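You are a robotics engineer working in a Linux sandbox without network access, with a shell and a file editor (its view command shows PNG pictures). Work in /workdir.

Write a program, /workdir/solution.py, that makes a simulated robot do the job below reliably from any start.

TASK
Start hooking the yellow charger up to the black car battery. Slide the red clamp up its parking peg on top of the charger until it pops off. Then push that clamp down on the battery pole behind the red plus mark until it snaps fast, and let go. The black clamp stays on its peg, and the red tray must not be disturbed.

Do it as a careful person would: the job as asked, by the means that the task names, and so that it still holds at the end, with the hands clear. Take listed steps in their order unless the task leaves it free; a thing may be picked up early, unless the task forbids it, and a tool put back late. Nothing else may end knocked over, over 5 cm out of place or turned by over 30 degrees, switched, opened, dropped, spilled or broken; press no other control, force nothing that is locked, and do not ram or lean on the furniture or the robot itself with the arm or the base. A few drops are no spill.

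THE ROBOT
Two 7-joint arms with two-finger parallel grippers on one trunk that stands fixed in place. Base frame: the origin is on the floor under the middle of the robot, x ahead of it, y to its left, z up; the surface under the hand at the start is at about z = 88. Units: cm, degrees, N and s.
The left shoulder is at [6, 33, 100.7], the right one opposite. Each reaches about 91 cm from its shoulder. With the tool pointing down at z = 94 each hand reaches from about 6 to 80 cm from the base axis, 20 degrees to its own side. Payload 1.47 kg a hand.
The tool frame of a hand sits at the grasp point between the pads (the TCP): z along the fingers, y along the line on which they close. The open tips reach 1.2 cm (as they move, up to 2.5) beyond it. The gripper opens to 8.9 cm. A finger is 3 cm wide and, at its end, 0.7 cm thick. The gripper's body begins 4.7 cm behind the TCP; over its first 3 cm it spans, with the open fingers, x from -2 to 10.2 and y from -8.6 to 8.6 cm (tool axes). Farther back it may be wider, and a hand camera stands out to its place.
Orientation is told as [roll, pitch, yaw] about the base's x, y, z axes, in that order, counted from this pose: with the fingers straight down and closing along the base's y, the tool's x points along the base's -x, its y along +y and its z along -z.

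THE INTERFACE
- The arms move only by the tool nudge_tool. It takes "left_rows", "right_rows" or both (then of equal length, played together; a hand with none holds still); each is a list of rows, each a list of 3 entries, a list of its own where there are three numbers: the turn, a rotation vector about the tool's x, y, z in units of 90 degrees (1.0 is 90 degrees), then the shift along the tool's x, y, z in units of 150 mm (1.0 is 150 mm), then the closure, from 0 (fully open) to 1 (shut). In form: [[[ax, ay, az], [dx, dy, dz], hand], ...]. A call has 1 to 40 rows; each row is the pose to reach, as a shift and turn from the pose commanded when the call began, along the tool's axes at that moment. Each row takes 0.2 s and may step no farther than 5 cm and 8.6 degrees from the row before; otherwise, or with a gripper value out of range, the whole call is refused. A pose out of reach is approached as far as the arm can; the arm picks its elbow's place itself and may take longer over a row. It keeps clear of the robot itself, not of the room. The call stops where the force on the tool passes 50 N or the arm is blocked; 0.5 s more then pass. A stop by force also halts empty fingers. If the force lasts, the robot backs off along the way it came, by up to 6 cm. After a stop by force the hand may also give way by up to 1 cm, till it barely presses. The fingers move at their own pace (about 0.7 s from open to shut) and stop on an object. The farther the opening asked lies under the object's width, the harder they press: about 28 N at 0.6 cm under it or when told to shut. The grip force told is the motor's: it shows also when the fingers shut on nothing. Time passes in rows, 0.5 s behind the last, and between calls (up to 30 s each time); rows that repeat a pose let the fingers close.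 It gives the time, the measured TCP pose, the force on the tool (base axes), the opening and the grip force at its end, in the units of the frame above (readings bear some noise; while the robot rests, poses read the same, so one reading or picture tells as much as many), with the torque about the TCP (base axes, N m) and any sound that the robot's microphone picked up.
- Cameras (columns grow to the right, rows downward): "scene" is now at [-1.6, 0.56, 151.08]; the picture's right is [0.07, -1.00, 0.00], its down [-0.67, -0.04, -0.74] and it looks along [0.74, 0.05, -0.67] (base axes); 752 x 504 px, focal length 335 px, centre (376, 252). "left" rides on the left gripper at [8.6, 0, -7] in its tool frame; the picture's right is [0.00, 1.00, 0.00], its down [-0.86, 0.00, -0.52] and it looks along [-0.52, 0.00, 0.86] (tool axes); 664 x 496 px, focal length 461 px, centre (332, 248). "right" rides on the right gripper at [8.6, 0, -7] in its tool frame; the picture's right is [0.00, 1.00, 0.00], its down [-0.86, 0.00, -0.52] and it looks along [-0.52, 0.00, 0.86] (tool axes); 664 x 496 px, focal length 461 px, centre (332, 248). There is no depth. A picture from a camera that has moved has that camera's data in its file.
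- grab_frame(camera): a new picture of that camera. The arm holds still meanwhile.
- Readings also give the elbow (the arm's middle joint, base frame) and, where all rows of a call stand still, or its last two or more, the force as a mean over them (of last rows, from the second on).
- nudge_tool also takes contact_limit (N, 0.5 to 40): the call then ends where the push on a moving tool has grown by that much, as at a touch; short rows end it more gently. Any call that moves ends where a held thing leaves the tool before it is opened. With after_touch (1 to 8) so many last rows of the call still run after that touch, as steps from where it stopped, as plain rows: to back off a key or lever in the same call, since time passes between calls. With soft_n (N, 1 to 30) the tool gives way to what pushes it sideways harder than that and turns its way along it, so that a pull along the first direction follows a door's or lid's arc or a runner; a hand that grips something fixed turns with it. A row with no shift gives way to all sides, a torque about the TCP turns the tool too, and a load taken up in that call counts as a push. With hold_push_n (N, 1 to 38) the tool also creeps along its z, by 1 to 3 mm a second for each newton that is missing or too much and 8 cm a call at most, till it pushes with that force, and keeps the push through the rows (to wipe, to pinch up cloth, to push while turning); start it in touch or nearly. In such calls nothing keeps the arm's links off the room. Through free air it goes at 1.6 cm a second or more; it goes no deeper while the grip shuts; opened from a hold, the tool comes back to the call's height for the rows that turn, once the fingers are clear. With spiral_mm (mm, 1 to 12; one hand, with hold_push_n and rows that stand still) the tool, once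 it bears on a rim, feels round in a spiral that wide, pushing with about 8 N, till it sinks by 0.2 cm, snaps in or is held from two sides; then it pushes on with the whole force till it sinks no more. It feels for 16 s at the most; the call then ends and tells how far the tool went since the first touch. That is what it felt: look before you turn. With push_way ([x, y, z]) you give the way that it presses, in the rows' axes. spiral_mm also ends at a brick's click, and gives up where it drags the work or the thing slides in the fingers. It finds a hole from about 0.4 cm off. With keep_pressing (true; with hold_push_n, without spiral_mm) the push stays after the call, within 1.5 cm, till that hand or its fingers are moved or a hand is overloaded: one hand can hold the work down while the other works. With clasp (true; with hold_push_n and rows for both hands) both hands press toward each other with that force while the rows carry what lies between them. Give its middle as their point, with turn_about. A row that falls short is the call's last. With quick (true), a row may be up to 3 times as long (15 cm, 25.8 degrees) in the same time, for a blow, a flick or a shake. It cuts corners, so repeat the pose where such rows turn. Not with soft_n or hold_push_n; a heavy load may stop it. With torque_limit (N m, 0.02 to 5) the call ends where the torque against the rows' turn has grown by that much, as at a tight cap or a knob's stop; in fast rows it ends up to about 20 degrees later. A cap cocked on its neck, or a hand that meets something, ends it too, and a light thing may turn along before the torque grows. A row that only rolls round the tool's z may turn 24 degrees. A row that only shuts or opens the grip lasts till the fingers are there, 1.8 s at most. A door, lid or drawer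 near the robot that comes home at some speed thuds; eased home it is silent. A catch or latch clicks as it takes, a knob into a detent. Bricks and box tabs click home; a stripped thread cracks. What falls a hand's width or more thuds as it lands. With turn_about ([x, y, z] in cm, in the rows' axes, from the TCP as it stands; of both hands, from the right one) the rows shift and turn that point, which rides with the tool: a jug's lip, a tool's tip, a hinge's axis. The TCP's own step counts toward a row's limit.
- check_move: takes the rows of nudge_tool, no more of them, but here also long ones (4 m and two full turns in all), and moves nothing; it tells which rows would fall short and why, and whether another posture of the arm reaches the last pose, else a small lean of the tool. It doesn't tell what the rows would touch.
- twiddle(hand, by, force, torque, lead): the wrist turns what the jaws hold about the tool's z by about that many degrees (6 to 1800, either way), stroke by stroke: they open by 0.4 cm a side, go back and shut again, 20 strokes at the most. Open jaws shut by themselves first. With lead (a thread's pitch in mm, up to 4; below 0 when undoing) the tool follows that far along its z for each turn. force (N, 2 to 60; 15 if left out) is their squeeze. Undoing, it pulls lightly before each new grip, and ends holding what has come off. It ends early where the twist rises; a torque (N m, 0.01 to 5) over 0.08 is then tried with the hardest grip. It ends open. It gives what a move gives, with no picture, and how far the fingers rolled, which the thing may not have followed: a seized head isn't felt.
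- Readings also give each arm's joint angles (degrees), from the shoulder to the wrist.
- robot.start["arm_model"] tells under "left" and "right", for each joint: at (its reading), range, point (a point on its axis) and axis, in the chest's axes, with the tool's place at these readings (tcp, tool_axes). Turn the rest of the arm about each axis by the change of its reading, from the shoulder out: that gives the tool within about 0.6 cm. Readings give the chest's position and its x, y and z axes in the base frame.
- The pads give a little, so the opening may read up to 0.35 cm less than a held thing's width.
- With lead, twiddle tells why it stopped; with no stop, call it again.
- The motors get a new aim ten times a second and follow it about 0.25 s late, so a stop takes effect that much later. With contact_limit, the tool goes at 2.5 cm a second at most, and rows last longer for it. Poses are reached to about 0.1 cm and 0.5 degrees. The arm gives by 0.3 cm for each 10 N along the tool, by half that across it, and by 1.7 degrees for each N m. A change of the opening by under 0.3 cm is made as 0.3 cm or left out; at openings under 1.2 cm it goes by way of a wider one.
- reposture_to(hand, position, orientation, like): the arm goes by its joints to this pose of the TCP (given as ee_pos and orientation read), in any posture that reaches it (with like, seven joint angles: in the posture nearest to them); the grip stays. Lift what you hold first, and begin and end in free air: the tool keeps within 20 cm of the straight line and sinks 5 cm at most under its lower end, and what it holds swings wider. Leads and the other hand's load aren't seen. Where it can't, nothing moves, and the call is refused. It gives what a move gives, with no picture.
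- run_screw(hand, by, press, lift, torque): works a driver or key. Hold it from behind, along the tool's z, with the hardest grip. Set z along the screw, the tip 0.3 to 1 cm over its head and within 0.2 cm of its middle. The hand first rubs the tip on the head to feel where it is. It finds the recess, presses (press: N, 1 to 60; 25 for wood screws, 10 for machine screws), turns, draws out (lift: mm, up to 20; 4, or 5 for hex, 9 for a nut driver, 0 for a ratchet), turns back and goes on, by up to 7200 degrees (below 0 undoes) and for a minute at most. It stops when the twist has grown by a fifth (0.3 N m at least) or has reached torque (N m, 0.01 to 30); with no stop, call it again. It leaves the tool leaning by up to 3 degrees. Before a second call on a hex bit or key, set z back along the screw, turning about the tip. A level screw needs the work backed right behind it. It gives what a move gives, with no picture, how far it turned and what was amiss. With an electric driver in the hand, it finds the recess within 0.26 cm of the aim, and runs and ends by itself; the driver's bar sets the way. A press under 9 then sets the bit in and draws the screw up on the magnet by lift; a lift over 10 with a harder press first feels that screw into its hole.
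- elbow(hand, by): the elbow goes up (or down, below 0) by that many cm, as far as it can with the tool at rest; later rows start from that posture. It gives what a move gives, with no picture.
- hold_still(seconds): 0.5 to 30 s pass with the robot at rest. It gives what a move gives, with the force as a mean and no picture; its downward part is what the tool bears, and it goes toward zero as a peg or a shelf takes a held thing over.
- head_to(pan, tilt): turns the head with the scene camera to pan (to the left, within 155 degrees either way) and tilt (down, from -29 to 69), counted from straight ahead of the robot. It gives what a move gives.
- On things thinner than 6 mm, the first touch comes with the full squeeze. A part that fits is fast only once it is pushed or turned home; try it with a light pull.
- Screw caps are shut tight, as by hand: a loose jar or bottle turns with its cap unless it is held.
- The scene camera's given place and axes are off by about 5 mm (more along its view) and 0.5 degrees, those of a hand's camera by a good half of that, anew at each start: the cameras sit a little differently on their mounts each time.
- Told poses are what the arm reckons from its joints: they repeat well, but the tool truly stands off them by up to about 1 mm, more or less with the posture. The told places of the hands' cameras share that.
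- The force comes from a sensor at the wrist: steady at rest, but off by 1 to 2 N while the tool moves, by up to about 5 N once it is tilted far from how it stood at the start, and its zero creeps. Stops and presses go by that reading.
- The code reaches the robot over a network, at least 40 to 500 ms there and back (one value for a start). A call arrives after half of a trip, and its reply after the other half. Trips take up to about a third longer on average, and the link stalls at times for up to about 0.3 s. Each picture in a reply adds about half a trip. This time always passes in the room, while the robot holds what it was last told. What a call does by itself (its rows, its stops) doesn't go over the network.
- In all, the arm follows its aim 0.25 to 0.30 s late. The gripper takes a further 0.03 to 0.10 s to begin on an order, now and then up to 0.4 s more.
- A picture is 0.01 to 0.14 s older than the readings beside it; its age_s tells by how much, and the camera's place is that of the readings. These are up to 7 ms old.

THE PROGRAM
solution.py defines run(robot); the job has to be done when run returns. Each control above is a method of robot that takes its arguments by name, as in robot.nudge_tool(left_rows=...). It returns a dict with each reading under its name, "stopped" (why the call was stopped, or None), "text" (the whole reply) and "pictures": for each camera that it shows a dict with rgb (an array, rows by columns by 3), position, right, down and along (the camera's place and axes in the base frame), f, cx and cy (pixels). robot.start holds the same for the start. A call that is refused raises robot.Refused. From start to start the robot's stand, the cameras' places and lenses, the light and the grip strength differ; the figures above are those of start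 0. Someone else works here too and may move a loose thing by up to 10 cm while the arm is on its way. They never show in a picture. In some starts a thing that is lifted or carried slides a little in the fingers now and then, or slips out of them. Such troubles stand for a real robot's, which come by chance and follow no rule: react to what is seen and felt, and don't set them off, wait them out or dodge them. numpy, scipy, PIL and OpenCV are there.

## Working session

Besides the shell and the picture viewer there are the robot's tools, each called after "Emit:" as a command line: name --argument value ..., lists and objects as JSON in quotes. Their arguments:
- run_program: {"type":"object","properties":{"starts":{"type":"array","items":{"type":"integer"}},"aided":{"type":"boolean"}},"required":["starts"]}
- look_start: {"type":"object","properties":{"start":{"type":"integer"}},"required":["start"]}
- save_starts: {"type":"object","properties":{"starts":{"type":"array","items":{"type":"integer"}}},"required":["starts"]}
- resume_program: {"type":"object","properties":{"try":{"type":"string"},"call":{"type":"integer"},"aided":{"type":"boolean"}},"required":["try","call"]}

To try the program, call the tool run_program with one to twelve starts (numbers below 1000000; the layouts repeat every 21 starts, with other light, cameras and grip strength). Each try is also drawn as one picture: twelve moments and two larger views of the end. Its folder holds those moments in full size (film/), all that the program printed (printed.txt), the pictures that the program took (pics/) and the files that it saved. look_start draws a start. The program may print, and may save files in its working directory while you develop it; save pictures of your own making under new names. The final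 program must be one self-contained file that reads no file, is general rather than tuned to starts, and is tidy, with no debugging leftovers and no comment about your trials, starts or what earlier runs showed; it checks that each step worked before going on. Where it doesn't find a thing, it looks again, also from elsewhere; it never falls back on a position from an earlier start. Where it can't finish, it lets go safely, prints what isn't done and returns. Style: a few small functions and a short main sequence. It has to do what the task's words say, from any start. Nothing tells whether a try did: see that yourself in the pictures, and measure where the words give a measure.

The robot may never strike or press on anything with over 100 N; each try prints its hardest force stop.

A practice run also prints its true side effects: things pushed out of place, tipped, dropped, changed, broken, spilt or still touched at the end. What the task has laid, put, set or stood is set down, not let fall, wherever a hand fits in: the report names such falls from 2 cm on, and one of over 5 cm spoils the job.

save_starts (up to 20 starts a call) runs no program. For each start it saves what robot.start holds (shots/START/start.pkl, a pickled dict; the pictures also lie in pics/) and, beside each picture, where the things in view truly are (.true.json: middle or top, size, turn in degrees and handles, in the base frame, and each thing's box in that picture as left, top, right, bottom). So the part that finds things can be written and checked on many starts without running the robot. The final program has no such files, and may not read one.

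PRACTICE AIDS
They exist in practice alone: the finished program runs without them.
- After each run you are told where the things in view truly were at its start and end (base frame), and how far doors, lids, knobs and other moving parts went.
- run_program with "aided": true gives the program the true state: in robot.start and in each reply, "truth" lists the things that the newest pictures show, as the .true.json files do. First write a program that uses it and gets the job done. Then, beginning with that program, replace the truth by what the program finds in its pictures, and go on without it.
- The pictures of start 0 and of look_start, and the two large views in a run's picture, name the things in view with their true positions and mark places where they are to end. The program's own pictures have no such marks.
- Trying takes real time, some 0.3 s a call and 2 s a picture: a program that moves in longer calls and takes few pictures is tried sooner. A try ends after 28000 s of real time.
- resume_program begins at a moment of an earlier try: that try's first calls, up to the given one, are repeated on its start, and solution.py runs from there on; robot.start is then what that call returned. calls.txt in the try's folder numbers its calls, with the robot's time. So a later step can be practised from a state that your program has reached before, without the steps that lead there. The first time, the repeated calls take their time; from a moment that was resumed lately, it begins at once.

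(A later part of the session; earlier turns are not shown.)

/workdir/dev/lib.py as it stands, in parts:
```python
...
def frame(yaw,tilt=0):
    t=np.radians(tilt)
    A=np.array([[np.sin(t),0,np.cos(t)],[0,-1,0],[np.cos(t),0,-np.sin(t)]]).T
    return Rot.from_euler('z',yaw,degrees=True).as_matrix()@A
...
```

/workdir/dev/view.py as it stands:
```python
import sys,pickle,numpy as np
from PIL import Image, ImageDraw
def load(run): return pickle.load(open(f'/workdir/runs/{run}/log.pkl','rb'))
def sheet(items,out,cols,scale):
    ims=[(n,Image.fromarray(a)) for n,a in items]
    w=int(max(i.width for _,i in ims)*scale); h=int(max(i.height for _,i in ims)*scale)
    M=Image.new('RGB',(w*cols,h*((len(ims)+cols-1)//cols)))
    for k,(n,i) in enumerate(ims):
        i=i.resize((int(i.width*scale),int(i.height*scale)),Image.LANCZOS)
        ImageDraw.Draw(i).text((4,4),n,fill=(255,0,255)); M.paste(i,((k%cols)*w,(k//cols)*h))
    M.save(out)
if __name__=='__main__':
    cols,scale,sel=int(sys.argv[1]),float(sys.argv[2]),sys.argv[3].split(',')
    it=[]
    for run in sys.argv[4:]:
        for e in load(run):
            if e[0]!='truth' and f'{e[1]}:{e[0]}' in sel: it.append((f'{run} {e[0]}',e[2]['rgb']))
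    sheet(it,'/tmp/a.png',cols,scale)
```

View /tmp/a.png

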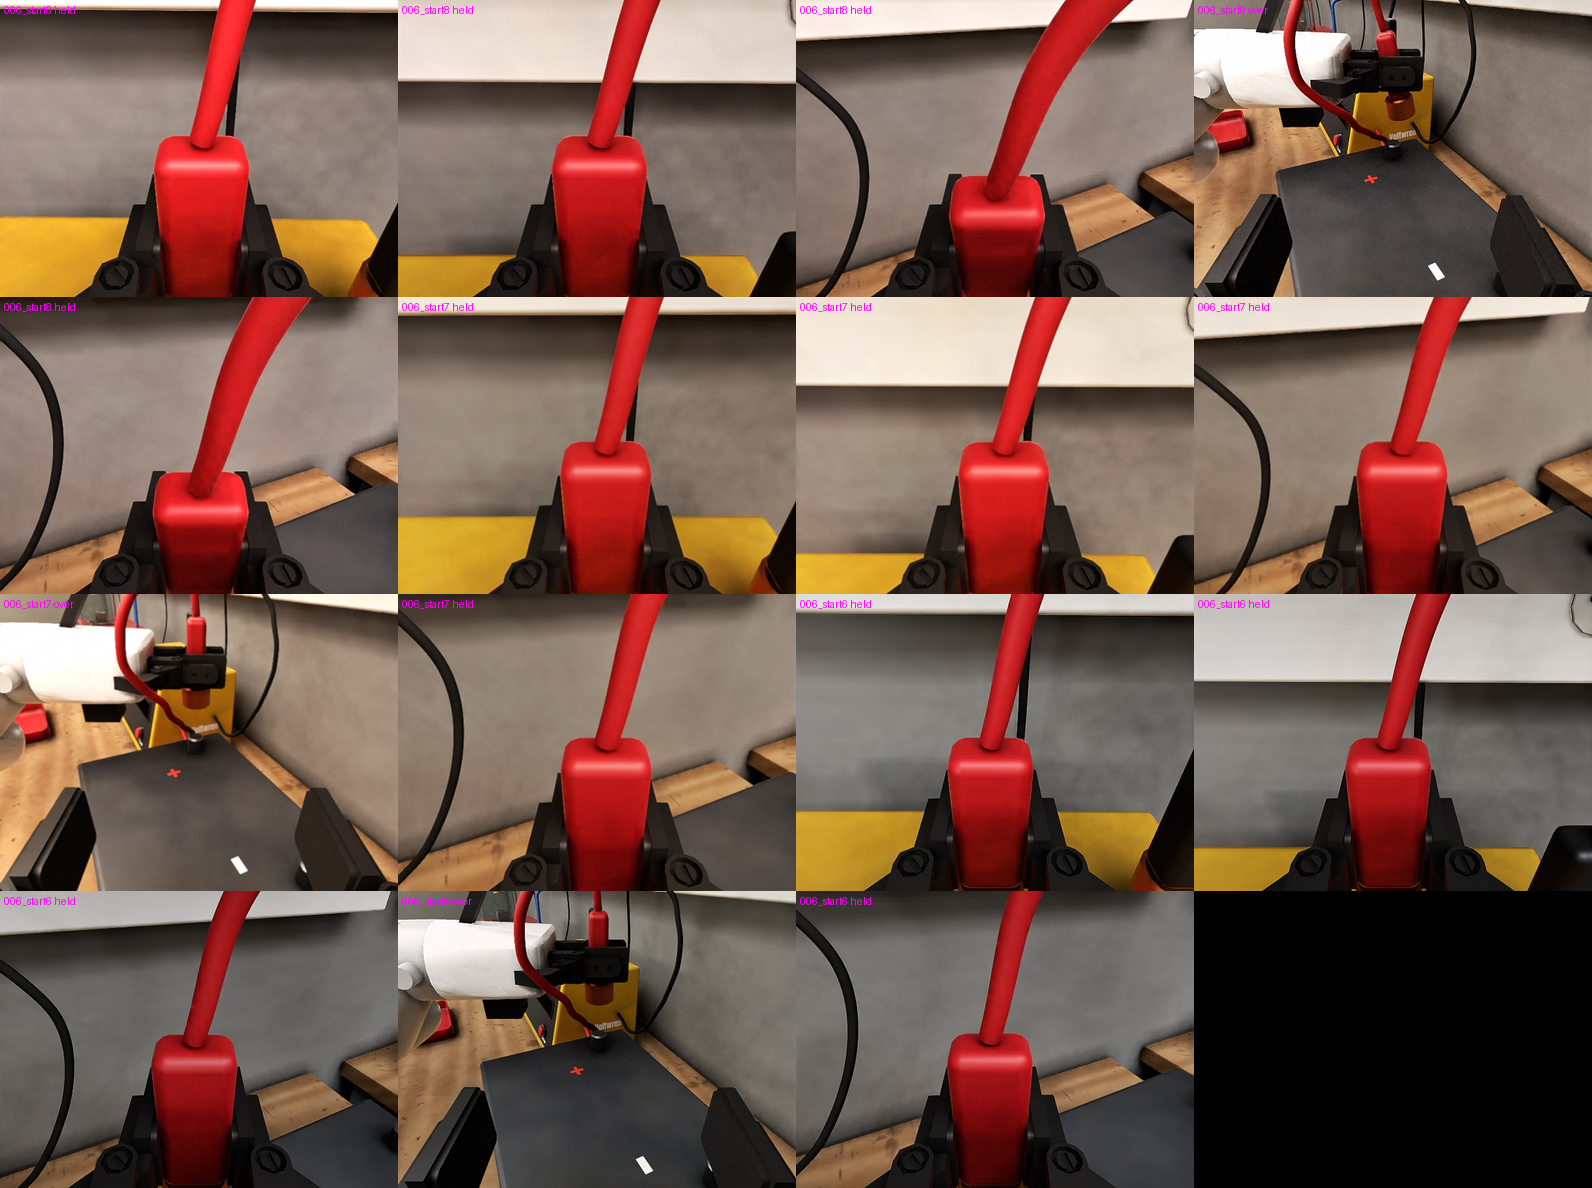

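```bash
cd /workdir; cat > dev/geo.py <<'E'
import sys; sys.path.insert(0,'/workdir/dev')
from view import *
import cv2
def proj(p,X):
    d=np.asarray(X)-p['position']; z=d@p['along']
    return np.stack([p['cx']+p['f']*(d@p['right'])/z,p['cy']+p['f']*(d@p['down'])/z],-1)
def circ(c,r): 
    a=np.linspace(0,2*np.pi,40); return np.array(c)+np.c_[r*np.cos(a),r*np.sin(a),0*a]
def crop(p,c,half,curves,S=4):
    u,v=proj(p,c); x0,y0=int(u)-half[0],int(v)-half[1]
    im=cv2.warpAffine(p['rgb'],np.float32([[S,0,-x0*S+(S-1)/2],[0,S,-y0*S+(S-1)/2]]),(2*half[0]*S,2*half[1]*S),flags=cv2.INTER_CUBIC)
    for X in curves:
        q=(proj(p,X)-[x0,y0])*S
        cv2.polylines(im,[np.int32(q*16)],False,(0,255,0),1,cv2.LINE_AA,4)
    return im
if __name__=='__main__':
    it=[]
    for run in ['005_start0','005_start2','006_start7','006_start8']:
        L=load(run); pole,peg=L[0][1:3]
        p=[e[2] for e in L if e[0]=='clamp'][1]
        rect=lambda z,a=0.9,b=1.2: peg+np.array([[a,b,z],[a,-b,z],[-a,-b,z],[-a,b,z],[a,b,z]])
        it.append((run,crop(p,peg+[0,0,3.6],(60,125),[circ(peg,1.5),circ(peg+[0,0,2],1.5),rect(8.55),rect(2)],3)))
    for run in ['005_start0','005_start2']:
        L=load(run); pole,peg=L[0][1:3]
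        p=[e[2] for e in L if e[0]=='done' and e[1]=='right'][1]
        R=cv2.Rodrigues(np.array([0,0,np.radians(-25)]))[0]
        rect=lambda z,a=0.9,b=1.2: pole+np.array([[a,b,z],[a,-b,z],[-a,-b,z],[-a,b,z],[a,b,z]])@R.T
        it.append((run,crop(p,pole+[0,0,3.6],(60,125),[circ(pole,1.5),circ(pole+[0,0,2],1.5),rect(8.55),rect(2)],3)))
    sheet(it,'/tmp/a.png',6,0.85)
    it=[]
    for run in [f'005_start{i}' for i in range(6)]+[f'006_start{i}' for i in range(6,12)]:
        L=load(run); pole,peg=L[0][1:3]
        P=[e[2] for e in L if e[0]=='pole']
        for p in (P[0],P[1],P[3]): it.append((run[4:],crop(p,pole-[0,0,1],(42,42),[],2)))
    sheet(it,'/tmp/b.png',9,1)
E
python3 dev/geo.py
```

```text
(no output)
```

View /tmp/a.png

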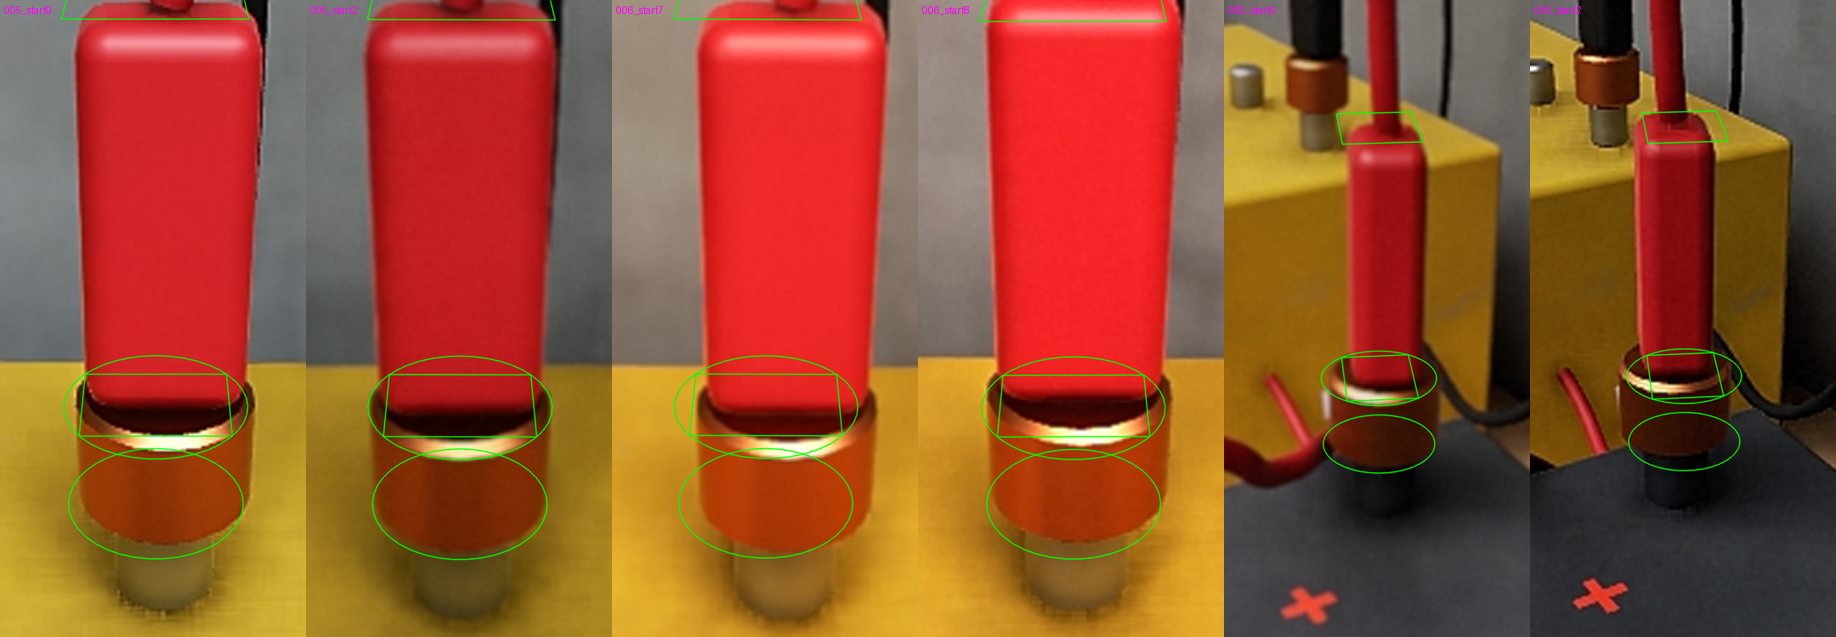

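View /tmp/b.png

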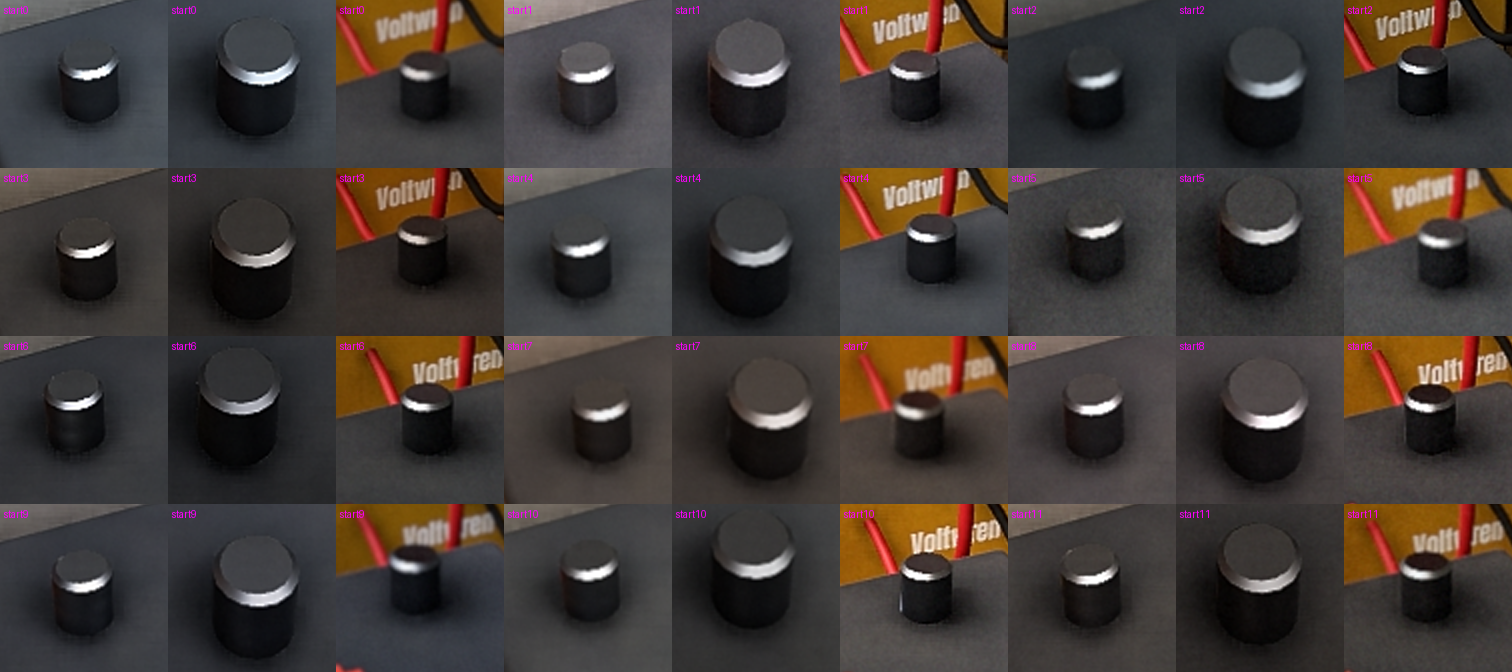

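```bash
cd /workdir; cat > dev/vision.py <<'E'
import itertools

import cv2
import numpy as np
from scipy.spatial.transform import Rotation

UP = np.array([0.0, 0.0, 1.0])

# Shapes of the parts, in cm. A clamp's place is the middle of its collar's underside, a pole's the middle of its top.
COLLAR_RADIUS, COLLAR_HEIGHT = 1.5, 2.0
CLAMP_LENGTH, HANDLE_WIDTH, HANDLE_DEPTH, HANDLE_ROUNDING = 8.5, 2.5, 1.7, 0.4
POLE_RADIUS, POLE_HEIGHT, POLE_CHAMFER = 0.9, 2.0, 0.2


# ---------------------------------------------------------------- geometry

def unit(vector):
    return vector / np.linalg.norm(vector)


def turned(axis, degrees):
    return Rotation.from_rotvec(unit(axis) * degrees, degrees=True).as_matrix()


def project(picture, points):
    offset = np.asarray(points) - picture["position"]
    depth = np.maximum(offset @ picture["along"], 0.1)
    return np.stack([picture["cx"] + picture["f"] * (offset @ picture["right"]) / depth,
                     picture["cy"] + picture["f"] * (offset @ picture["down"]) / depth], -1)


def ray(picture, pixel):
    way = (picture["along"] * picture["f"] + picture["right"] * (pixel[0] - picture["cx"])
           + picture["down"] * (pixel[1] - picture["cy"]))
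    return picture["position"], unit(way)


def meet(rays):
    """The point nearest to all rays, and the most by which one misses it."""
    across = [np.eye(3) - np.outer(way, way) for _, way in rays]
    point = np.linalg.lstsq(sum(across), sum(a @ eye for a, (eye, _) in zip(across, rays)), rcond=None)[0]
    return point, max(np.linalg.norm(a @ (point - eye)) for a, (eye, _) in zip(across, rays))


# ---------------------------------------------------------------- finding things by colour

def colours(picture):
    """Masks of the red, copper, yellow and dark pixels."""
    hsv = cv2.cvtColor(cv2.GaussianBlur(picture["rgb"], (0, 0), 0.8), cv2.COLOR_RGB2HSV).astype(float)
    hue, strength, light = (hsv[..., 0] * 2 + 180) % 360 - 180, hsv[..., 1] / 255, hsv[..., 2]
    vivid = (strength > 0.55) & (light > 50)
    return {"red": vivid & (hue > -20) & (hue < 10),
            "copper": vivid & (strength > 0.7) & (hue >= 10) & (hue < 27),
            "yellow": vivid & (strength > 0.65) & (hue >= 33) & (hue < 65),
            "dark": (strength < 0.4) & (light < 135)}


def blobs(mask, least):
    """Each connected patch of at least so many pixels, as (its own mask, its middle)."""
    count, labels, stats, middles = cv2.connectedComponentsWithStats(mask.astype(np.uint8))
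    return [(labels == i, middles[i]) for i in range(1, count) if stats[i, cv2.CC_STAT_AREA] >= least]


def surroundings(blob, near, far):
    distance = cv2.distanceTransform((~blob).astype(np.uint8), cv2.DIST_L2, 3)
    return (distance > near) & (distance <= far)


def spot_collars(picture):
    """Pixels of copper collars that have a red handle on them."""
    masks = colours(picture)
    copper = cv2.morphologyEx(masks["copper"].astype(np.uint8), cv2.MORPH_OPEN, np.ones((5, 5), np.uint8))
    red = cv2.morphologyEx(masks["red"].astype(np.uint8), cv2.MORPH_OPEN, np.ones((9, 9), np.uint8)) > 0
    spots = []
    for blob, middle in blobs(copper, 80):
        size = np.sqrt(blob.sum())
        if red[surroundings(blob, 0, 1.5 * size)].sum() > 0.3 * size ** 2:
            spots.append(middle)
    return spots


def spot_plus_marks(picture):
    """Pixels of red crosses on a dark ground."""
    masks = colours(picture)
    warm = cv2.morphologyEx((masks["red"] | masks["copper"]).astype(np.uint8), cv2.MORPH_CLOSE, np.ones((2, 2)))
    spots = []
    for blob, middle in blobs(warm, 25):
        if blob.sum() > 3000 or masks["dark"][surroundings(blob, 4, 9)].mean() < 0.9:
            continue
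        points = np.argwhere(blob)
        hull = cv2.convexHull(points)
        filled = blob.sum() / (cv2.contourArea(hull) + cv2.arcLength(hull, True) / 2)
        spread = np.linalg.eigvalsh(np.cov(points.T))
        if filled < 0.87 and spread[1] < 12 * spread[0]:
            spots.append(middle)
    return spots


def agreed_point(sightings):
    """The point on which sightings from different places agree, or None. A sighting is a ray."""
    best, most = None, 1
    for pair in itertools.combinations(sightings, 2):
        point, miss = meet(pair)
        ahead = all(8 < (point - eye) @ way < 90 for eye, way in pair)
        if ahead and miss < 0.6 and pair[0][1] @ pair[1][1] < np.cos(np.radians(12)):
            backers = [(eye, way) for eye, way in sightings if np.linalg.norm(np.cross(point - eye, way)) < 1.2]
            if len(backers) > most:
                best, most = meet(backers)[0], len(backers)
    return best


# ---------------------------------------------------------------- fitting outlines

def clamp_image(picture):
    """High where the picture is red or copper."""
    rgb = cv2.GaussianBlur(picture["rgb"].astype(np.float32), (0, 0), 1.0)
    return np.clip((rgb[..., 0] - 1.5 * rgb[..., 1]) / (rgb[..., 0] + 20), 0.05, 0.45) * 4


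def pole_image(picture):
    """High where the picture is dark."""
    return -3 * np.log(cv2.GaussianBlur(picture["rgb"].astype(np.float32).mean(2), (0, 0), 1.0) + 10)


def silhouette(picture, place, points):
    """Those of a convex part's points that make its outline, clockwise in the picture."""
    return points[cv2.convexHull(project(picture, place + points).astype(np.float32), returnPoints=False)[:, 0]]


def clamp_outlines(picture, place, axes):
    """Outlines of the collar and the handle; the axes run along the clamp, across its width and through its depth."""
    angles = np.linspace(0, 2 * np.pi, 32, endpoint=False) + 0.01
    ring = np.c_[0 * angles, np.cos(angles), np.sin(angles)]
    core = np.sign(ring) * (np.array([0, HANDLE_WIDTH, HANDLE_DEPTH]) / 2 - HANDLE_ROUNDING)
    collar = [COLLAR_RADIUS * ring + [height, 0, 0] for height in (0.1, COLLAR_HEIGHT - 0.1)]
    handle = [core + share * HANDLE_ROUNDING * ring + [height, 0, 0]
              for share, height in ((1, COLLAR_HEIGHT), (1, CLAMP_LENGTH - HANDLE_ROUNDING), (0.3, CLAMP_LENGTH))]
    return [silhouette(picture, place, np.vstack(part) @ axes.T) for part in (collar, handle)]


def pole_outlines(picture, place):
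    """Outline of the pole's dark flank, under its bright rim."""
    toward = unit((picture["position"] - place) * [1, 1, 0])
    angles = np.linspace(-np.pi / 2, np.pi / 2, 13)[:, None]
    arc = POLE_RADIUS * (np.cos(angles) * toward + np.sin(angles) * np.cross(UP, toward))
    return [np.vstack([arc - POLE_CHAMFER * UP, arc[::-1] - POLE_HEIGHT * UP])]


def edge_scores(picture, image, outlines, places):
    """For each place, how clearly the image is higher inside the outlines than outside (1 at best)."""
    points, normals = [], []
    for outline in outlines:
        for start, end in zip(outline, np.roll(outline, -1, 0)):
            steps = max(1, round(np.linalg.norm(end - start) / 0.25))
            along = unit(np.diff(project(picture, places.mean(0) + [start, end]), axis=0)[0])
            points += [start + (end - start) * (i + 0.5) / steps for i in range(steps)]
            normals += [[along[1], -along[0]]] * steps
    pixels = project(picture, places[:, None] + np.array(points))
    inside, outside = (cv2.remap(image, (pixels + side * np.array(normals)).astype(np.float32), None,
                                 cv2.INTER_LINEAR, borderMode=cv2.BORDER_REPLICATE) for side in (-1.5, 1.5))
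    return np.tanh(inside - outside).mean(1)


def grid(middle, first, second, reach, step):
    ticks = np.arange(-reach, reach + step / 2, step)
    return (middle + ticks[:, None, None] * first + ticks[None, :, None] * second).reshape(-1, 3)


def best_place(picture, image, outlines_at, guess, plane, reach):
    """The best fit within reach of the guess, in a plane given by two directions: (score, place)."""
    for reach, step in ((reach, max(0.08, reach / 80)), (0.2, 0.02)):
        places = grid(guess, *plane, reach, step)
        scores = edge_scores(picture, image, outlines_at(guess), places)
        guess = places[scores.argmax()]
    return scores.max(), guess


def fit_pole(picture, guess, plane, reach):
    return best_place(picture, pole_image(picture), lambda at: pole_outlines(picture, at), guess, plane, reach)


def fit_clamp(picture, guess, axes, plane, reach):
    return best_place(picture, clamp_image(picture), lambda at: clamp_outlines(picture, at, axes), guess, plane, reach)


def fit_leaning_clamp(picture, guess, axes, reach):
    """Like fit_clamp, for a clamp that may have slid and swung between flat jaws: (score, place, lean in degrees)."""
    def fit(lean):
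        leaning = turned(axes[:, 1], lean) @ axes
        start = guess + CLAMP_LENGTH / 2 * (axes[:, 0] - leaning[:, 0])
        return *fit_clamp(picture, start, leaning, (axes[:, 0], axes[:, 2]), reach), lean

    rough = max(map(fit, range(-40, 41, 4)), key=lambda found: found[0])[2]
    return max(map(fit, rough + np.arange(-3, 3.1, 0.75)), key=lambda found: found[0])
E
cat > dev/t1.py <<'E'
import sys,time; sys.path.insert(0,'/workdir/dev')
from view import *; from vision import *
from lib import frame,axes_of
np.set_printoptions(precision=2,suppress=True,linewidth=170)
for run in [f'005_start{i}' for i in range(6)]+[f'006_start{i}' for i in range(6,12)]:
    L=load(run); pole,peg=L[0][1:3]
    W=[e for e in L[1:] if e[0] in('wide','pole','clamp') and e[1]!='scene']
    cs=[[ray(e[2],s) for s in spot_collars(e[2])] for e in W]; ps=[[ray(e[2],s) for s in spot_plus_marks(e[2])] for e in W]
    c=agreed_point(sum(cs,[])); p=agreed_point(sum(ps,[]))
    def good(R,t): return ''.join(''.join('+' if np.linalg.norm(np.cross(t-o,w))<1.5 else 'X' for o,w in r)+'|' for r in R)
    print(run,'collar',good(cs,peg+[-.5,0,1]),c-peg,'plus',good(ps,pole+[-4,-3,-2]),p-pole)
    X,Y=np.eye(3)[:2]
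    P=[e[2] for e in L if e[0]=='pole']; t=time.time()
    f=[fit_pole(q,p+[0,0,2],(X,Y),7) for q in P[:3]]
    est,miss=meet([(q['position'],unit(a[1]-q['position'])) for q,a in zip(P,f)])
    A=frame(-25,0)
    fr=fit_pole(P[3],pole,(A[:,0],A[:,2]),1.5)
    print('   pole',np.array([a[0] for a in f]),(est-pole)@A,round(miss,3),'right',round(fr[0],2),(fr[1]-pole)@A,end=' ')
    C=[e[2] for e in L if e[0]=='clamp']; A0=frame(0,0)
    f=[fit_clamp(q,c-[0,0,1],A0,(Y,UP),2) for q in C]
    est,miss=meet([(q['position'],unit(a[1]-q['position'])) for q,a in zip(C,f)])
    print('clamp',np.array([a[0] for a in f]),(est-peg)@A0,round(miss,3))
    for e in [e for e in L if e[0] in('over','near')][:2]:
        tcp=np.array(e[3]['left_ee_pos']); t=time.time()
        s,pl,lean=fit_leaning_clamp(e[2],tcp-UP*4.2,A,2.5)
        print('   ',e[0],round(s,2),(pl-(fr[1]-pole)-tcp)@A,lean,round(time.time()-t,1),end='')
    print()
E
python3 dev/t1.py
```

```text
005_start0 collar +|+||||+|+|+| [0.1  0.02 0.77] plus ||+|+|+|+||| [-3.75 -3.15 -1.93]
   pole [0.71 0.65 0.74] [-0.15  0.09  0.49] 0.033 right 0.74 [ 0.02 -0.    0.1 ] clamp [0.55 0.47] [-0.41  0.18  0.91] 0.043
    over 0.31 [-4.46  0.    0.04] 0.75 1.0    near 0.29 [-4.44  0.   -0.02] 0.75 1.0
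005_start1 collar +|+||||+|+|+| [-0.34  0.27  0.76] plus ||+|+|+|+||| [-3.84 -2.8  -1.87]
   pole [0.64 0.51 0.56] [-0.26 -0.16  0.53] 0.045 right 0.75 [ 0.06  0.   -0.42] clamp [0.49 0.45] [ 0.59 -0.22 -1.  ] 0.238
    over 0.35 [-4.3  -0.   -0.18] 0.0 1.0    near 0.31 [-4.36 -0.   -0.02] 0.75 1.0
005_start2 collar +|+||||+|+|+| [-0.63  0.13  0.95] plus ||+|+|+|+||| [-4.02 -2.94 -1.78]
   pole [0.67 0.6  0.69] [-0.07  0.04  0.12] 0.026 right 0.8 [ 0.3  -0.   -0.28] clamp [0.49 0.45] [ 0.85 -0.1  -1.27] 0.22
    over 0.29 [-4.73  0.    0.16] 4.0 0.9    near 0.3 [-4.64  0.   -0.03] 2.5 0.9
005_start3 collar +|+||||+X|+|+| [0.11 0.04 0.46] plus ||+|+|+|+||| [-3.85 -2.96 -2.03]
   pole [0.76 0.62 0.68] [-0.17 -0.01  0.11] 0.032 right 0.76 [0.12 0.   0.04] clamp [0.68 0.51] [ 0.01 -0.04 -0.14] 0.02
    over 0.32 [-4.46 -0.   -0.24] -0.75 1.0    near 0.3 [-4.34  0.   -0.04] 0.75 1.0
005_start4 collar +|+||||+|+|+| [0.36 0.25 0.46] plus ||+|+|+|+||| [-3.69 -2.88 -2.07]
   pole [0.71 0.64 0.66] [-0.   -0.17 -0.03] 0.036 right 0.77 [0.26 0.   0.18] clamp [0.69 0.51] [-0.65 -0.2   0.86] 0.025
    over 0.33 [-4.4  -0.   -0.05] 1.5 0.9    near 0.3 [-4.42 -0.   -0.08] 0.75 0.9
005_start5 collar +|+||||+|+|+| [ 0.56 -0.01  0.63] plus ||+|+|+|+||| [-3.44 -3.24 -2.03]
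   pole [0.73 0.62 0.74] [ 0.09 -0.    0.46] 0.033 right 0.75 [-0.06  0.    0.44] clamp [0.68 0.51] [ 0.12 -0.01  0.48] 0.023
    over 0.34 [-4.24 -0.   -0.36] -0.75 0.9    near 0.3 [-4.24  0.   -0.14] 0.75 0.9
006_start6 collar +|+||||+X|+|+| [0.49 0.36 0.51] plus |+|+|+|+|+||| [-3.47 -2.97 -2.05]
   pole [0.72 0.63 0.76] [-0.05 -0.3   0.48] 0.043 right 0.75 [0.12 0.   0.14] clamp [0.65 0.48] [-0.37 -0.3   0.87] 0.028
    over 0.39 [-4.32  0.   -0.2 ] 0.75 0.9    near 0.35 [-4.3   0.   -0.22] 0.75 0.9
006_start7 collar +|+||||+X|+|+| [-0.46 -0.3   0.77] plus ||+|+|+|+||| [-4.13 -3.24 -1.85]
   pole [0.71 0.55 0.65] [-0.22  0.32  0.38] 0.074 right 0.71 [-0.12 -0.   -0.24] clamp [0.54 0.46] [ 0.96  0.23 -1.37] 0.177
    over 0.33 [-4.5   0.   -0.28] -0.75 0.8    near 0.33 [-4.16  0.   -0.28] 0.0 0.9
006_start8 collar +|+||||+X|+|+| [ 0.26 -0.04  0.59] plus |+|+|+|+|+||| [-3.86 -3.07 -1.86]
   pole [0.72 0.63 0.71] [ 0.35  0.04 -0.16] 0.014 right 0.77 [0.1  0.   0.04] clamp [0.68 0.48] [ 0.45  0.07 -0.12] 0.028
    over 0.33 [-5.02 -0.    0.63] 11.25 0.9    near 0.35 [-4.78 -0.    0.59] 11.25 0.9
006_start9 collar +|+||||+X|+|+| [-0.47  0.11  0.88] plus |+|+|+|+|+||| [-4.02 -2.9  -1.74]
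   pole [0.68 0.67 0.65] [ 0.01 -0.02 -0.08] 0.018 right 0.72 [ 0.46 -0.   -0.22] clamp [0.56 0.47] [-0.38  0.06  0.53] 0.011
    over 0.36 [-4.46  0.   -0.26] 0.75 0.9    near 0.26 [-4.6   0.   -0.05] 2.25 1.0
006_start10 collar +|+||||+X|+|+| [0.05 0.1  0.75] plus ||+|+|+|+||| [-3.66 -3.02 -1.83]
   pole [0.65 0.65 0.61] [-0.41 -0.12  0.97] 0.065 right 0.77 [0.08 0.   0.04] clamp [0.53 0.42] [ 0.03 -0.09  0.56] 0.037
    over 0.39 [-4.34 -0.   -0.38] -0.75 1.0    near 0.32 [-4.3  -0.   -0.44] -0.75 0.9
006_start11 collar +|+||||+X|+|+| [-0.16  0.12  0.67] plus |+|+|+|+|+||| [-3.86 -2.95 -1.88]
   pole [0.72 0.67 0.67] [ 0.06 -0.08  0.19] 0.015 right 0.77 [ 0.1   0.   -0.16] clamp [0.57 0.45] [ 0.03 -0.08  0.23] 0.021
    over 0.39 [-4.36  0.   -0.24] 0.0 0.9    near 0.26 [-4.18 -0.   -0.2 ] 0.0 0.9
```

```bash
cd /workdir; cat > dev/t2.py <<'E'
import sys,time; sys.path.insert(0,'/workdir/dev')
from view import *; from vision import *
from lib import frame,axes_of
from geo import crop
it=[];it2=[]
A=frame(-25,0)
for run in ['005_start0','005_start1','005_start2','005_start5','006_start7','006_start8','006_start9','006_start10']:
    L=load(run); pole,peg=L[0][1:3]
    e=[e for e in L if e[0]=='over'][0]; p=e[2]
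    tcp=np.array(e[3]['left_ee_pos'])
    s,pl,lean=fit_leaning_clamp(p,tcp-UP*4.2,A,2.5)
    ax=turned(A[:,1],lean)@A
    O=[pl+np.vstack([o,o[:1]]) for o in clamp_outlines(p,pl,ax)]
    it.append((run,crop(p,tcp,(38,100),O,3)))
    q=dict(p); q['rgb']=np.repeat(np.uint8(clamp_image(p)*140)[...,None],3,2)
    it2.append((run,crop(q,tcp,(38,100),[],3)))
sheet(it+it2,'/tmp/a.png',8,0.9)
E
python3 dev/t2.py
```

```text
(no output)
```

View /tmp/a.png

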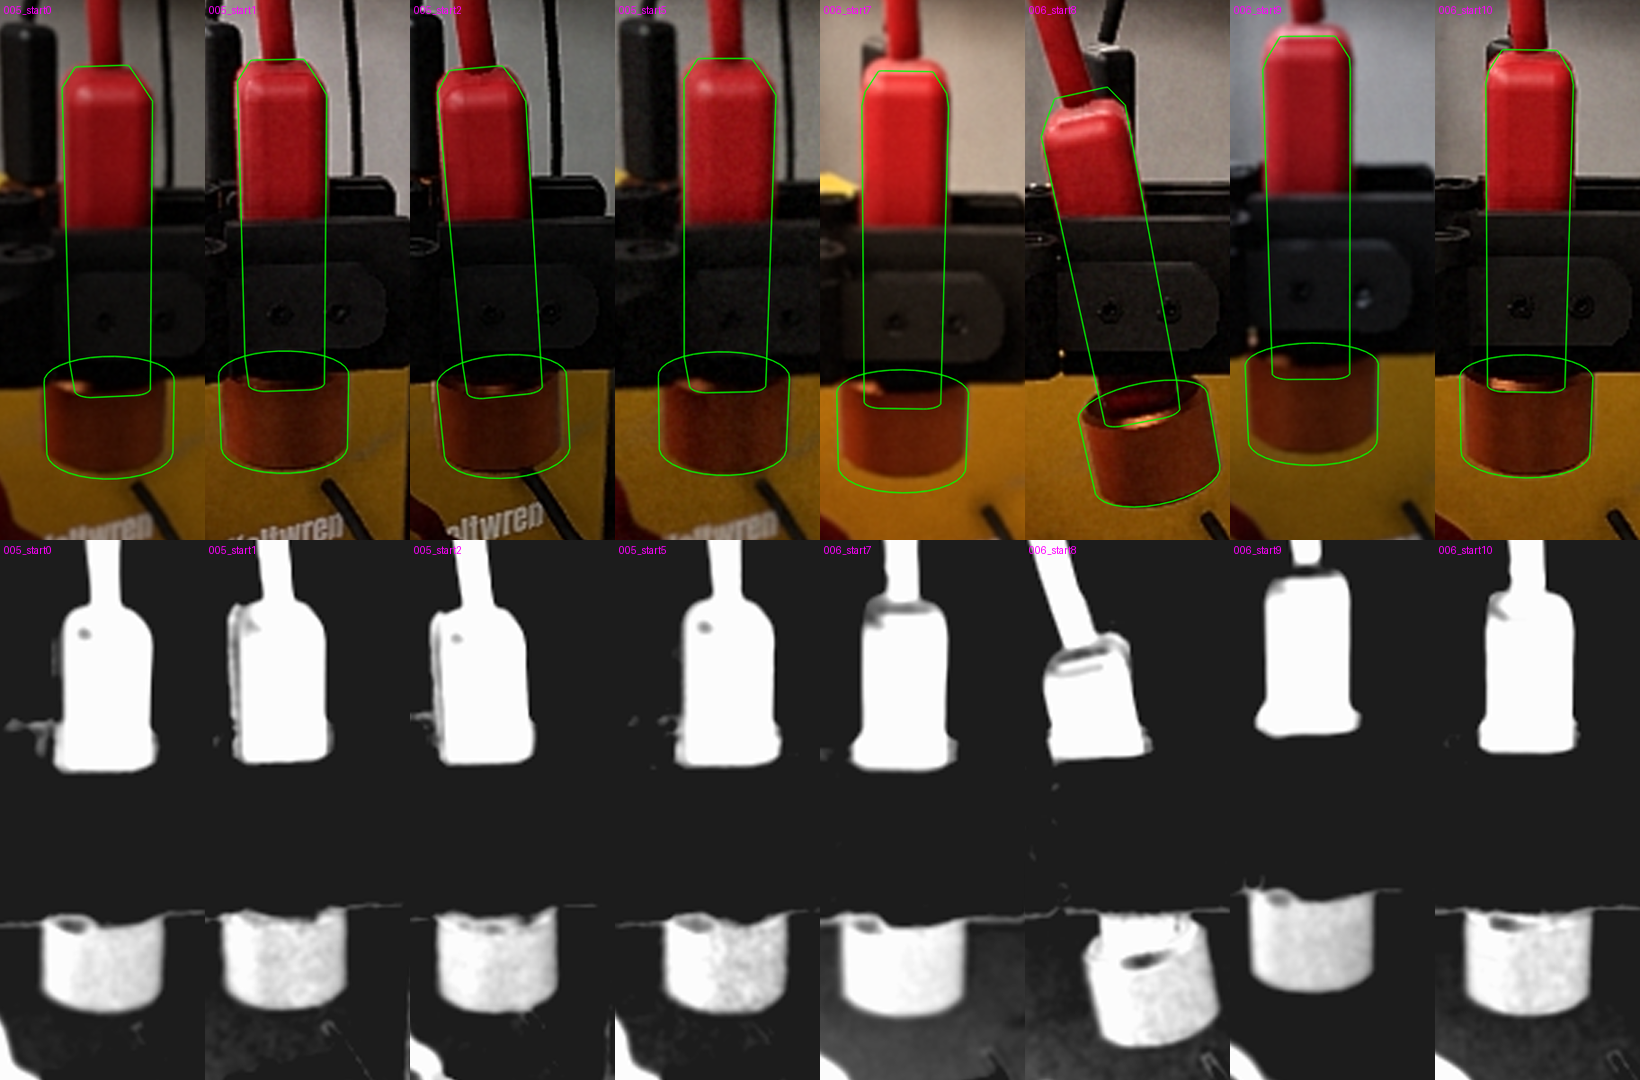

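```bash
cd /workdir; python3 - <<'E'
s=open('dev/vision.py').read()
s=s.replace('''    rgb = cv2.GaussianBlur(picture["rgb"].astype(np.float32), (0, 0), 1.0)
    return np.clip((rgb[..., 0] - 1.5 * rgb[..., 1]) / (rgb[..., 0] + 20), 0.05, 0.45) * 4''','''    rgb = cv2.GaussianBlur(picture["rgb"].astype(np.float32), (0, 0), 0.6)
    redness = (rgb[..., 0] - 1.5 * rgb[..., 1]) / (rgb[..., 0] + 20)
    return cv2.GaussianBlur(np.clip(redness, 0.1, 0.35) * 4, (0, 0), 1.5)''')
s=s.replace("for side in (-1.5, 1.5))","for side in (-2, 2))")
s=s.replace("for height in (0.1, COLLAR_HEIGHT - 0.1)]","for height in (LOW, COLLAR_HEIGHT)]").replace("UP = np","LOW=0.2\nUP = np",1)
open('dev/vision.py','w').write(s)
E
cat > dev/t3.py <<'E'
import sys,time; sys.path.insert(0,'/workdir/dev')
from view import *; import vision as V
from lib import frame
from scipy.optimize import minimize
np.set_printoptions(precision=2,suppress=True,linewidth=170)
D=[]
for run in [f'005_start{i}' for i in (0,2,3,4,5)]+['006_start9']:
    L=load(run); pole,peg=L[0][1:3]
    for p in [e[2] for e in L if e[0]=='clamp']: D.append((p,V.clamp_image(p),peg,frame(0,0)))
    for p in [e[2] for e in L if e[0]=='done' and e[1]=='right'][-1:]: D.append((p,V.clamp_image(p),pole,frame(-25,0)))
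def total():
    S=[]
    for p,im,at,A in D:
        S.append(V.best_place(p,im,lambda a:V.clamp_outlines(p,a,A),at,(p['right'],p['down']),0.8)[0])
    return np.mean(S)
for rnd in range(2):
  for n,vals in [('COLLAR_RADIUS',np.arange(1.3,1.56,.04)),('HANDLE_WIDTH',np.arange(2.2,2.75,.08)),('HANDLE_DEPTH',np.arange(1.3,2.0,.1)),('CLAMP_LENGTH',np.arange(7.9,8.8,.1)),('HANDLE_ROUNDING',[.2,.3,.4,.5,.6])]:
    r=[]
    for v in vals: setattr(V,n,v); r.append(total())
    setattr(V,n,vals[int(np.argmax(r))]); print(n,getattr(V,n),np.round(np.array(r)*100,1))
E
python3 dev/t3.py
```

```text
COLLAR_RADIUS 1.4200000000000002 [40.5 42.2 43.5 44.1 43.8 42.8 41.2]
HANDLE_WIDTH 2.6000000000000005 [36.3 38.1 40.2 42.4 44.5 44.9 43.3]
HANDLE_DEPTH 1.6000000000000003 [42.9 43.9 44.8 45.3 44.9 43.9 42.3]
CLAMP_LENGTH 8.299999999999999 [41.5 42.4 43.9 45.4 46.8 46.7 45.3 43.  40.7 39.2]
HANDLE_ROUNDING 0.4 [45.  46.3 46.8 45.8 44.1]
COLLAR_RADIUS 1.4600000000000002 [42.2 44.2 45.8 46.8 46.9 46.2 45. ]
HANDLE_WIDTH 2.6000000000000005 [35.4 37.8 40.6 43.3 45.9 46.9 45.9]
HANDLE_DEPTH 1.7000000000000004 [41.3 43.1 45.2 46.9 47.6 47.3 46.1]
CLAMP_LENGTH 8.299999999999999 [42.6 43.5 45.2 46.6 47.6 46.8 44.6 42.1 40.  38.8]
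HANDLE_ROUNDING 0.4 [44.9 46.6 47.6 47.3 46.2]
```

```bash
cd /workdir; python3 dev/view.py 4 0.6 right:wide,left:wide 006_start7 006_start11 006_start6 005_start2; grep -h "^|" runs/006_start*/log.txt | cut -c1-110 | head -6
```

```text
| t 4.5 [52.0, 19.98, 123.95] F [0.6, -0.1, -0.8] w 8.88 [-29, -46, 40, 135, 141, 15, -114] 
| t 8.1 [49.99, -26.04, 123.97] F [0.8, 0.2, 0.0] w 8.88 [-8, -44, 16, 141, 133, 15, -122] 
| t 27.7 [68.63, 19.97, 118.05] F [0.8, -0.3, -0.7] w 8.88 [-37, 58, 97, 112, 30, -75, -83] 
| t 4.5 [52.0, 19.98, 123.98] F [-0.4, 1.5, 0.5] w 8.9 [90, -39, -40, 143, 50, -56, -66] 
| t 8.2 [50.02, -26.09, 123.93] F [0.9, -1.6, -1.8] w 8.9 [-6, -43, 15, 140, 134, 14, -124] 
| t 26.4 [63.61, 20.0, 118.02] F [0.1, 1.5, 0.6] w 8.9 [32, 3, -6, 131, 34, -50, -23] 
```

View /tmp/a.png

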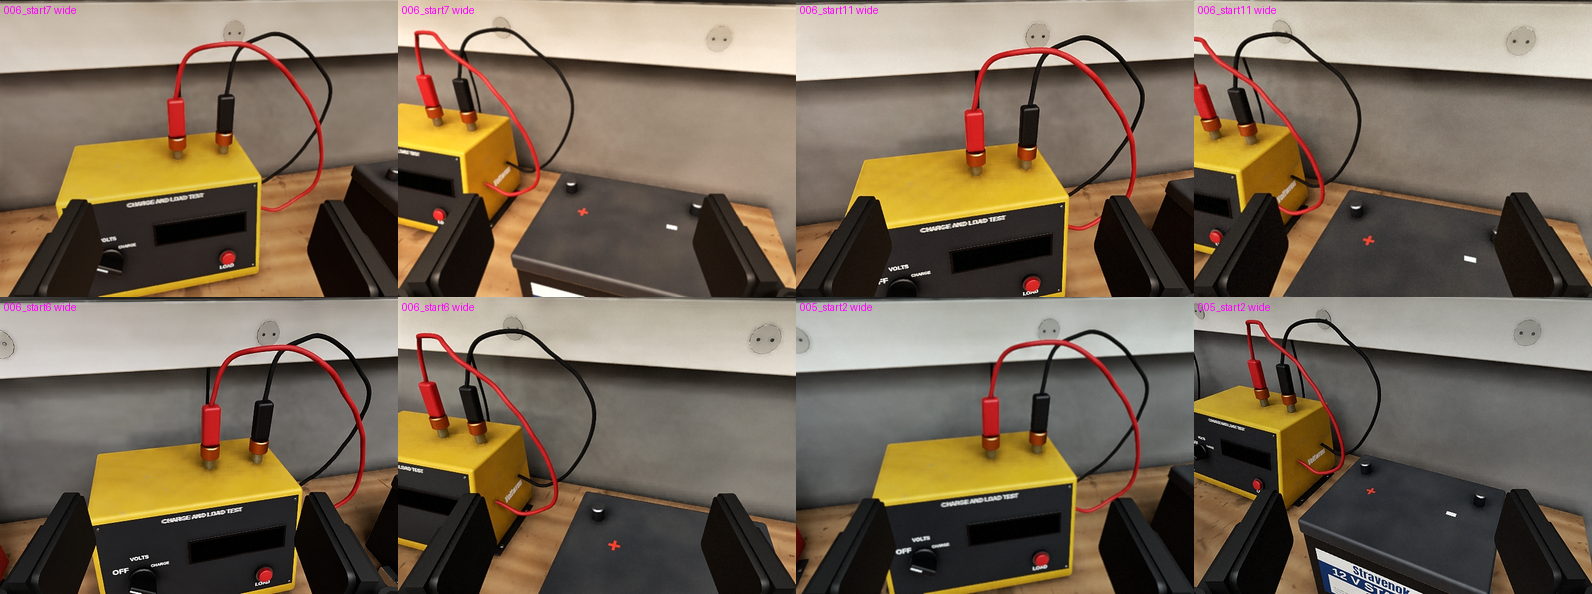

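```bash
cd /workdir; cat > dev/t4.py <<'E'
import sys,time; sys.path.insert(0,'/workdir/dev')
from view import *; from vision import *
np.set_printoptions(precision=2,suppress=True,linewidth=170)
T=[];F=[]
for run in [f'005_start{i}' for i in range(6)]+[f'006_start{i}' for i in range(6,12)]:
    L=load(run); pole,peg=L[0][1:3]
    for e in [e for e in L[1:] if e[0] in('wide','pole','clamp','done') and e[1]!='scene']:
        p=e[2]; m=colours(p)
        rgb=p['rgb'].astype(np.float32); red=rgb[...,0]-rgb[...,1:].mean(2)
        for blob,mid in blobs(m['red']|m['copper'],15):
            if blob.sum()>3000: continue
            dk=m['dark'][surroundings(blob,4,9)].mean()
            if dk<0.6: continue
            o,w=ray(p,mid); ok=np.linalg.norm(np.cross(pole+[-3.9,-3,-2]-o,w))<1.2
            near=surroundings(blob,-1,2)
            core=near&(red>0.55*red[blob].max())
            pts=np.argwhere(core); 
            sp=np.linalg.eigvalsh(np.cov(pts.T))
            fill=len(pts)/(4*np.pi*np.sqrt(sp.prod()))
            (T if ok else F).append((fill,dk,len(pts),sp[1]/sp[0]))
T=np.array(T);F=np.array(F)
print(len(T),np.percentile(T,[0,5,50,95,100],axis=0)); print(len(F),np.percentile(F,[0,5,50,95,100],axis=0)); print(F[np.argsort(F[:,0])][:10]); print(T[np.argsort(-T[:,0])][:8])
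E
python3 dev/t4.py
```

```text
106 [[   0.58    0.61   18.      1.43]
 [   0.67    0.93   76.      1.54]
 [   0.73    1.    132.      2.4 ]
 [   0.85    1.    433.      5.14]
 [   0.96    1.   1241.     12.97]]
105 [[   0.39    0.6    17.      1.16]
 [   0.66    0.62   43.      1.21]
 [   0.93    0.84  257.      9.44]
 [   1.      1.   2485.8   128.56]
 [   1.08    1.   2754.    154.59]]
[[   0.39    0.84   40.     48.22]
 [   0.43    0.84   43.     47.49]
 [   0.57    0.83   43.     72.1 ]
 [   0.65    0.84   52.     72.41]
 [   0.65    0.86   51.     70.79]
 [   0.66    0.84   53.     77.57]
 [   0.67    1.   2424.     93.92]
 [   0.7     0.66   85.     29.62]
 [   0.7     1.   2214.    134.8 ]
 [   0.7     0.78   75.     39.75]]
[[  0.96   0.93  65.     5.59]
 [  0.91   0.9   18.     5.81]
 [  0.87   1.   105.     1.84]
 [  0.85   0.93 118.     1.84]
 [  0.85   1.    52.     2.29]
 [  0.85   1.    75.     2.15]
 [  0.83   0.96 123.     2.01]
 [  0.83   0.97 132.     2.25]]
```

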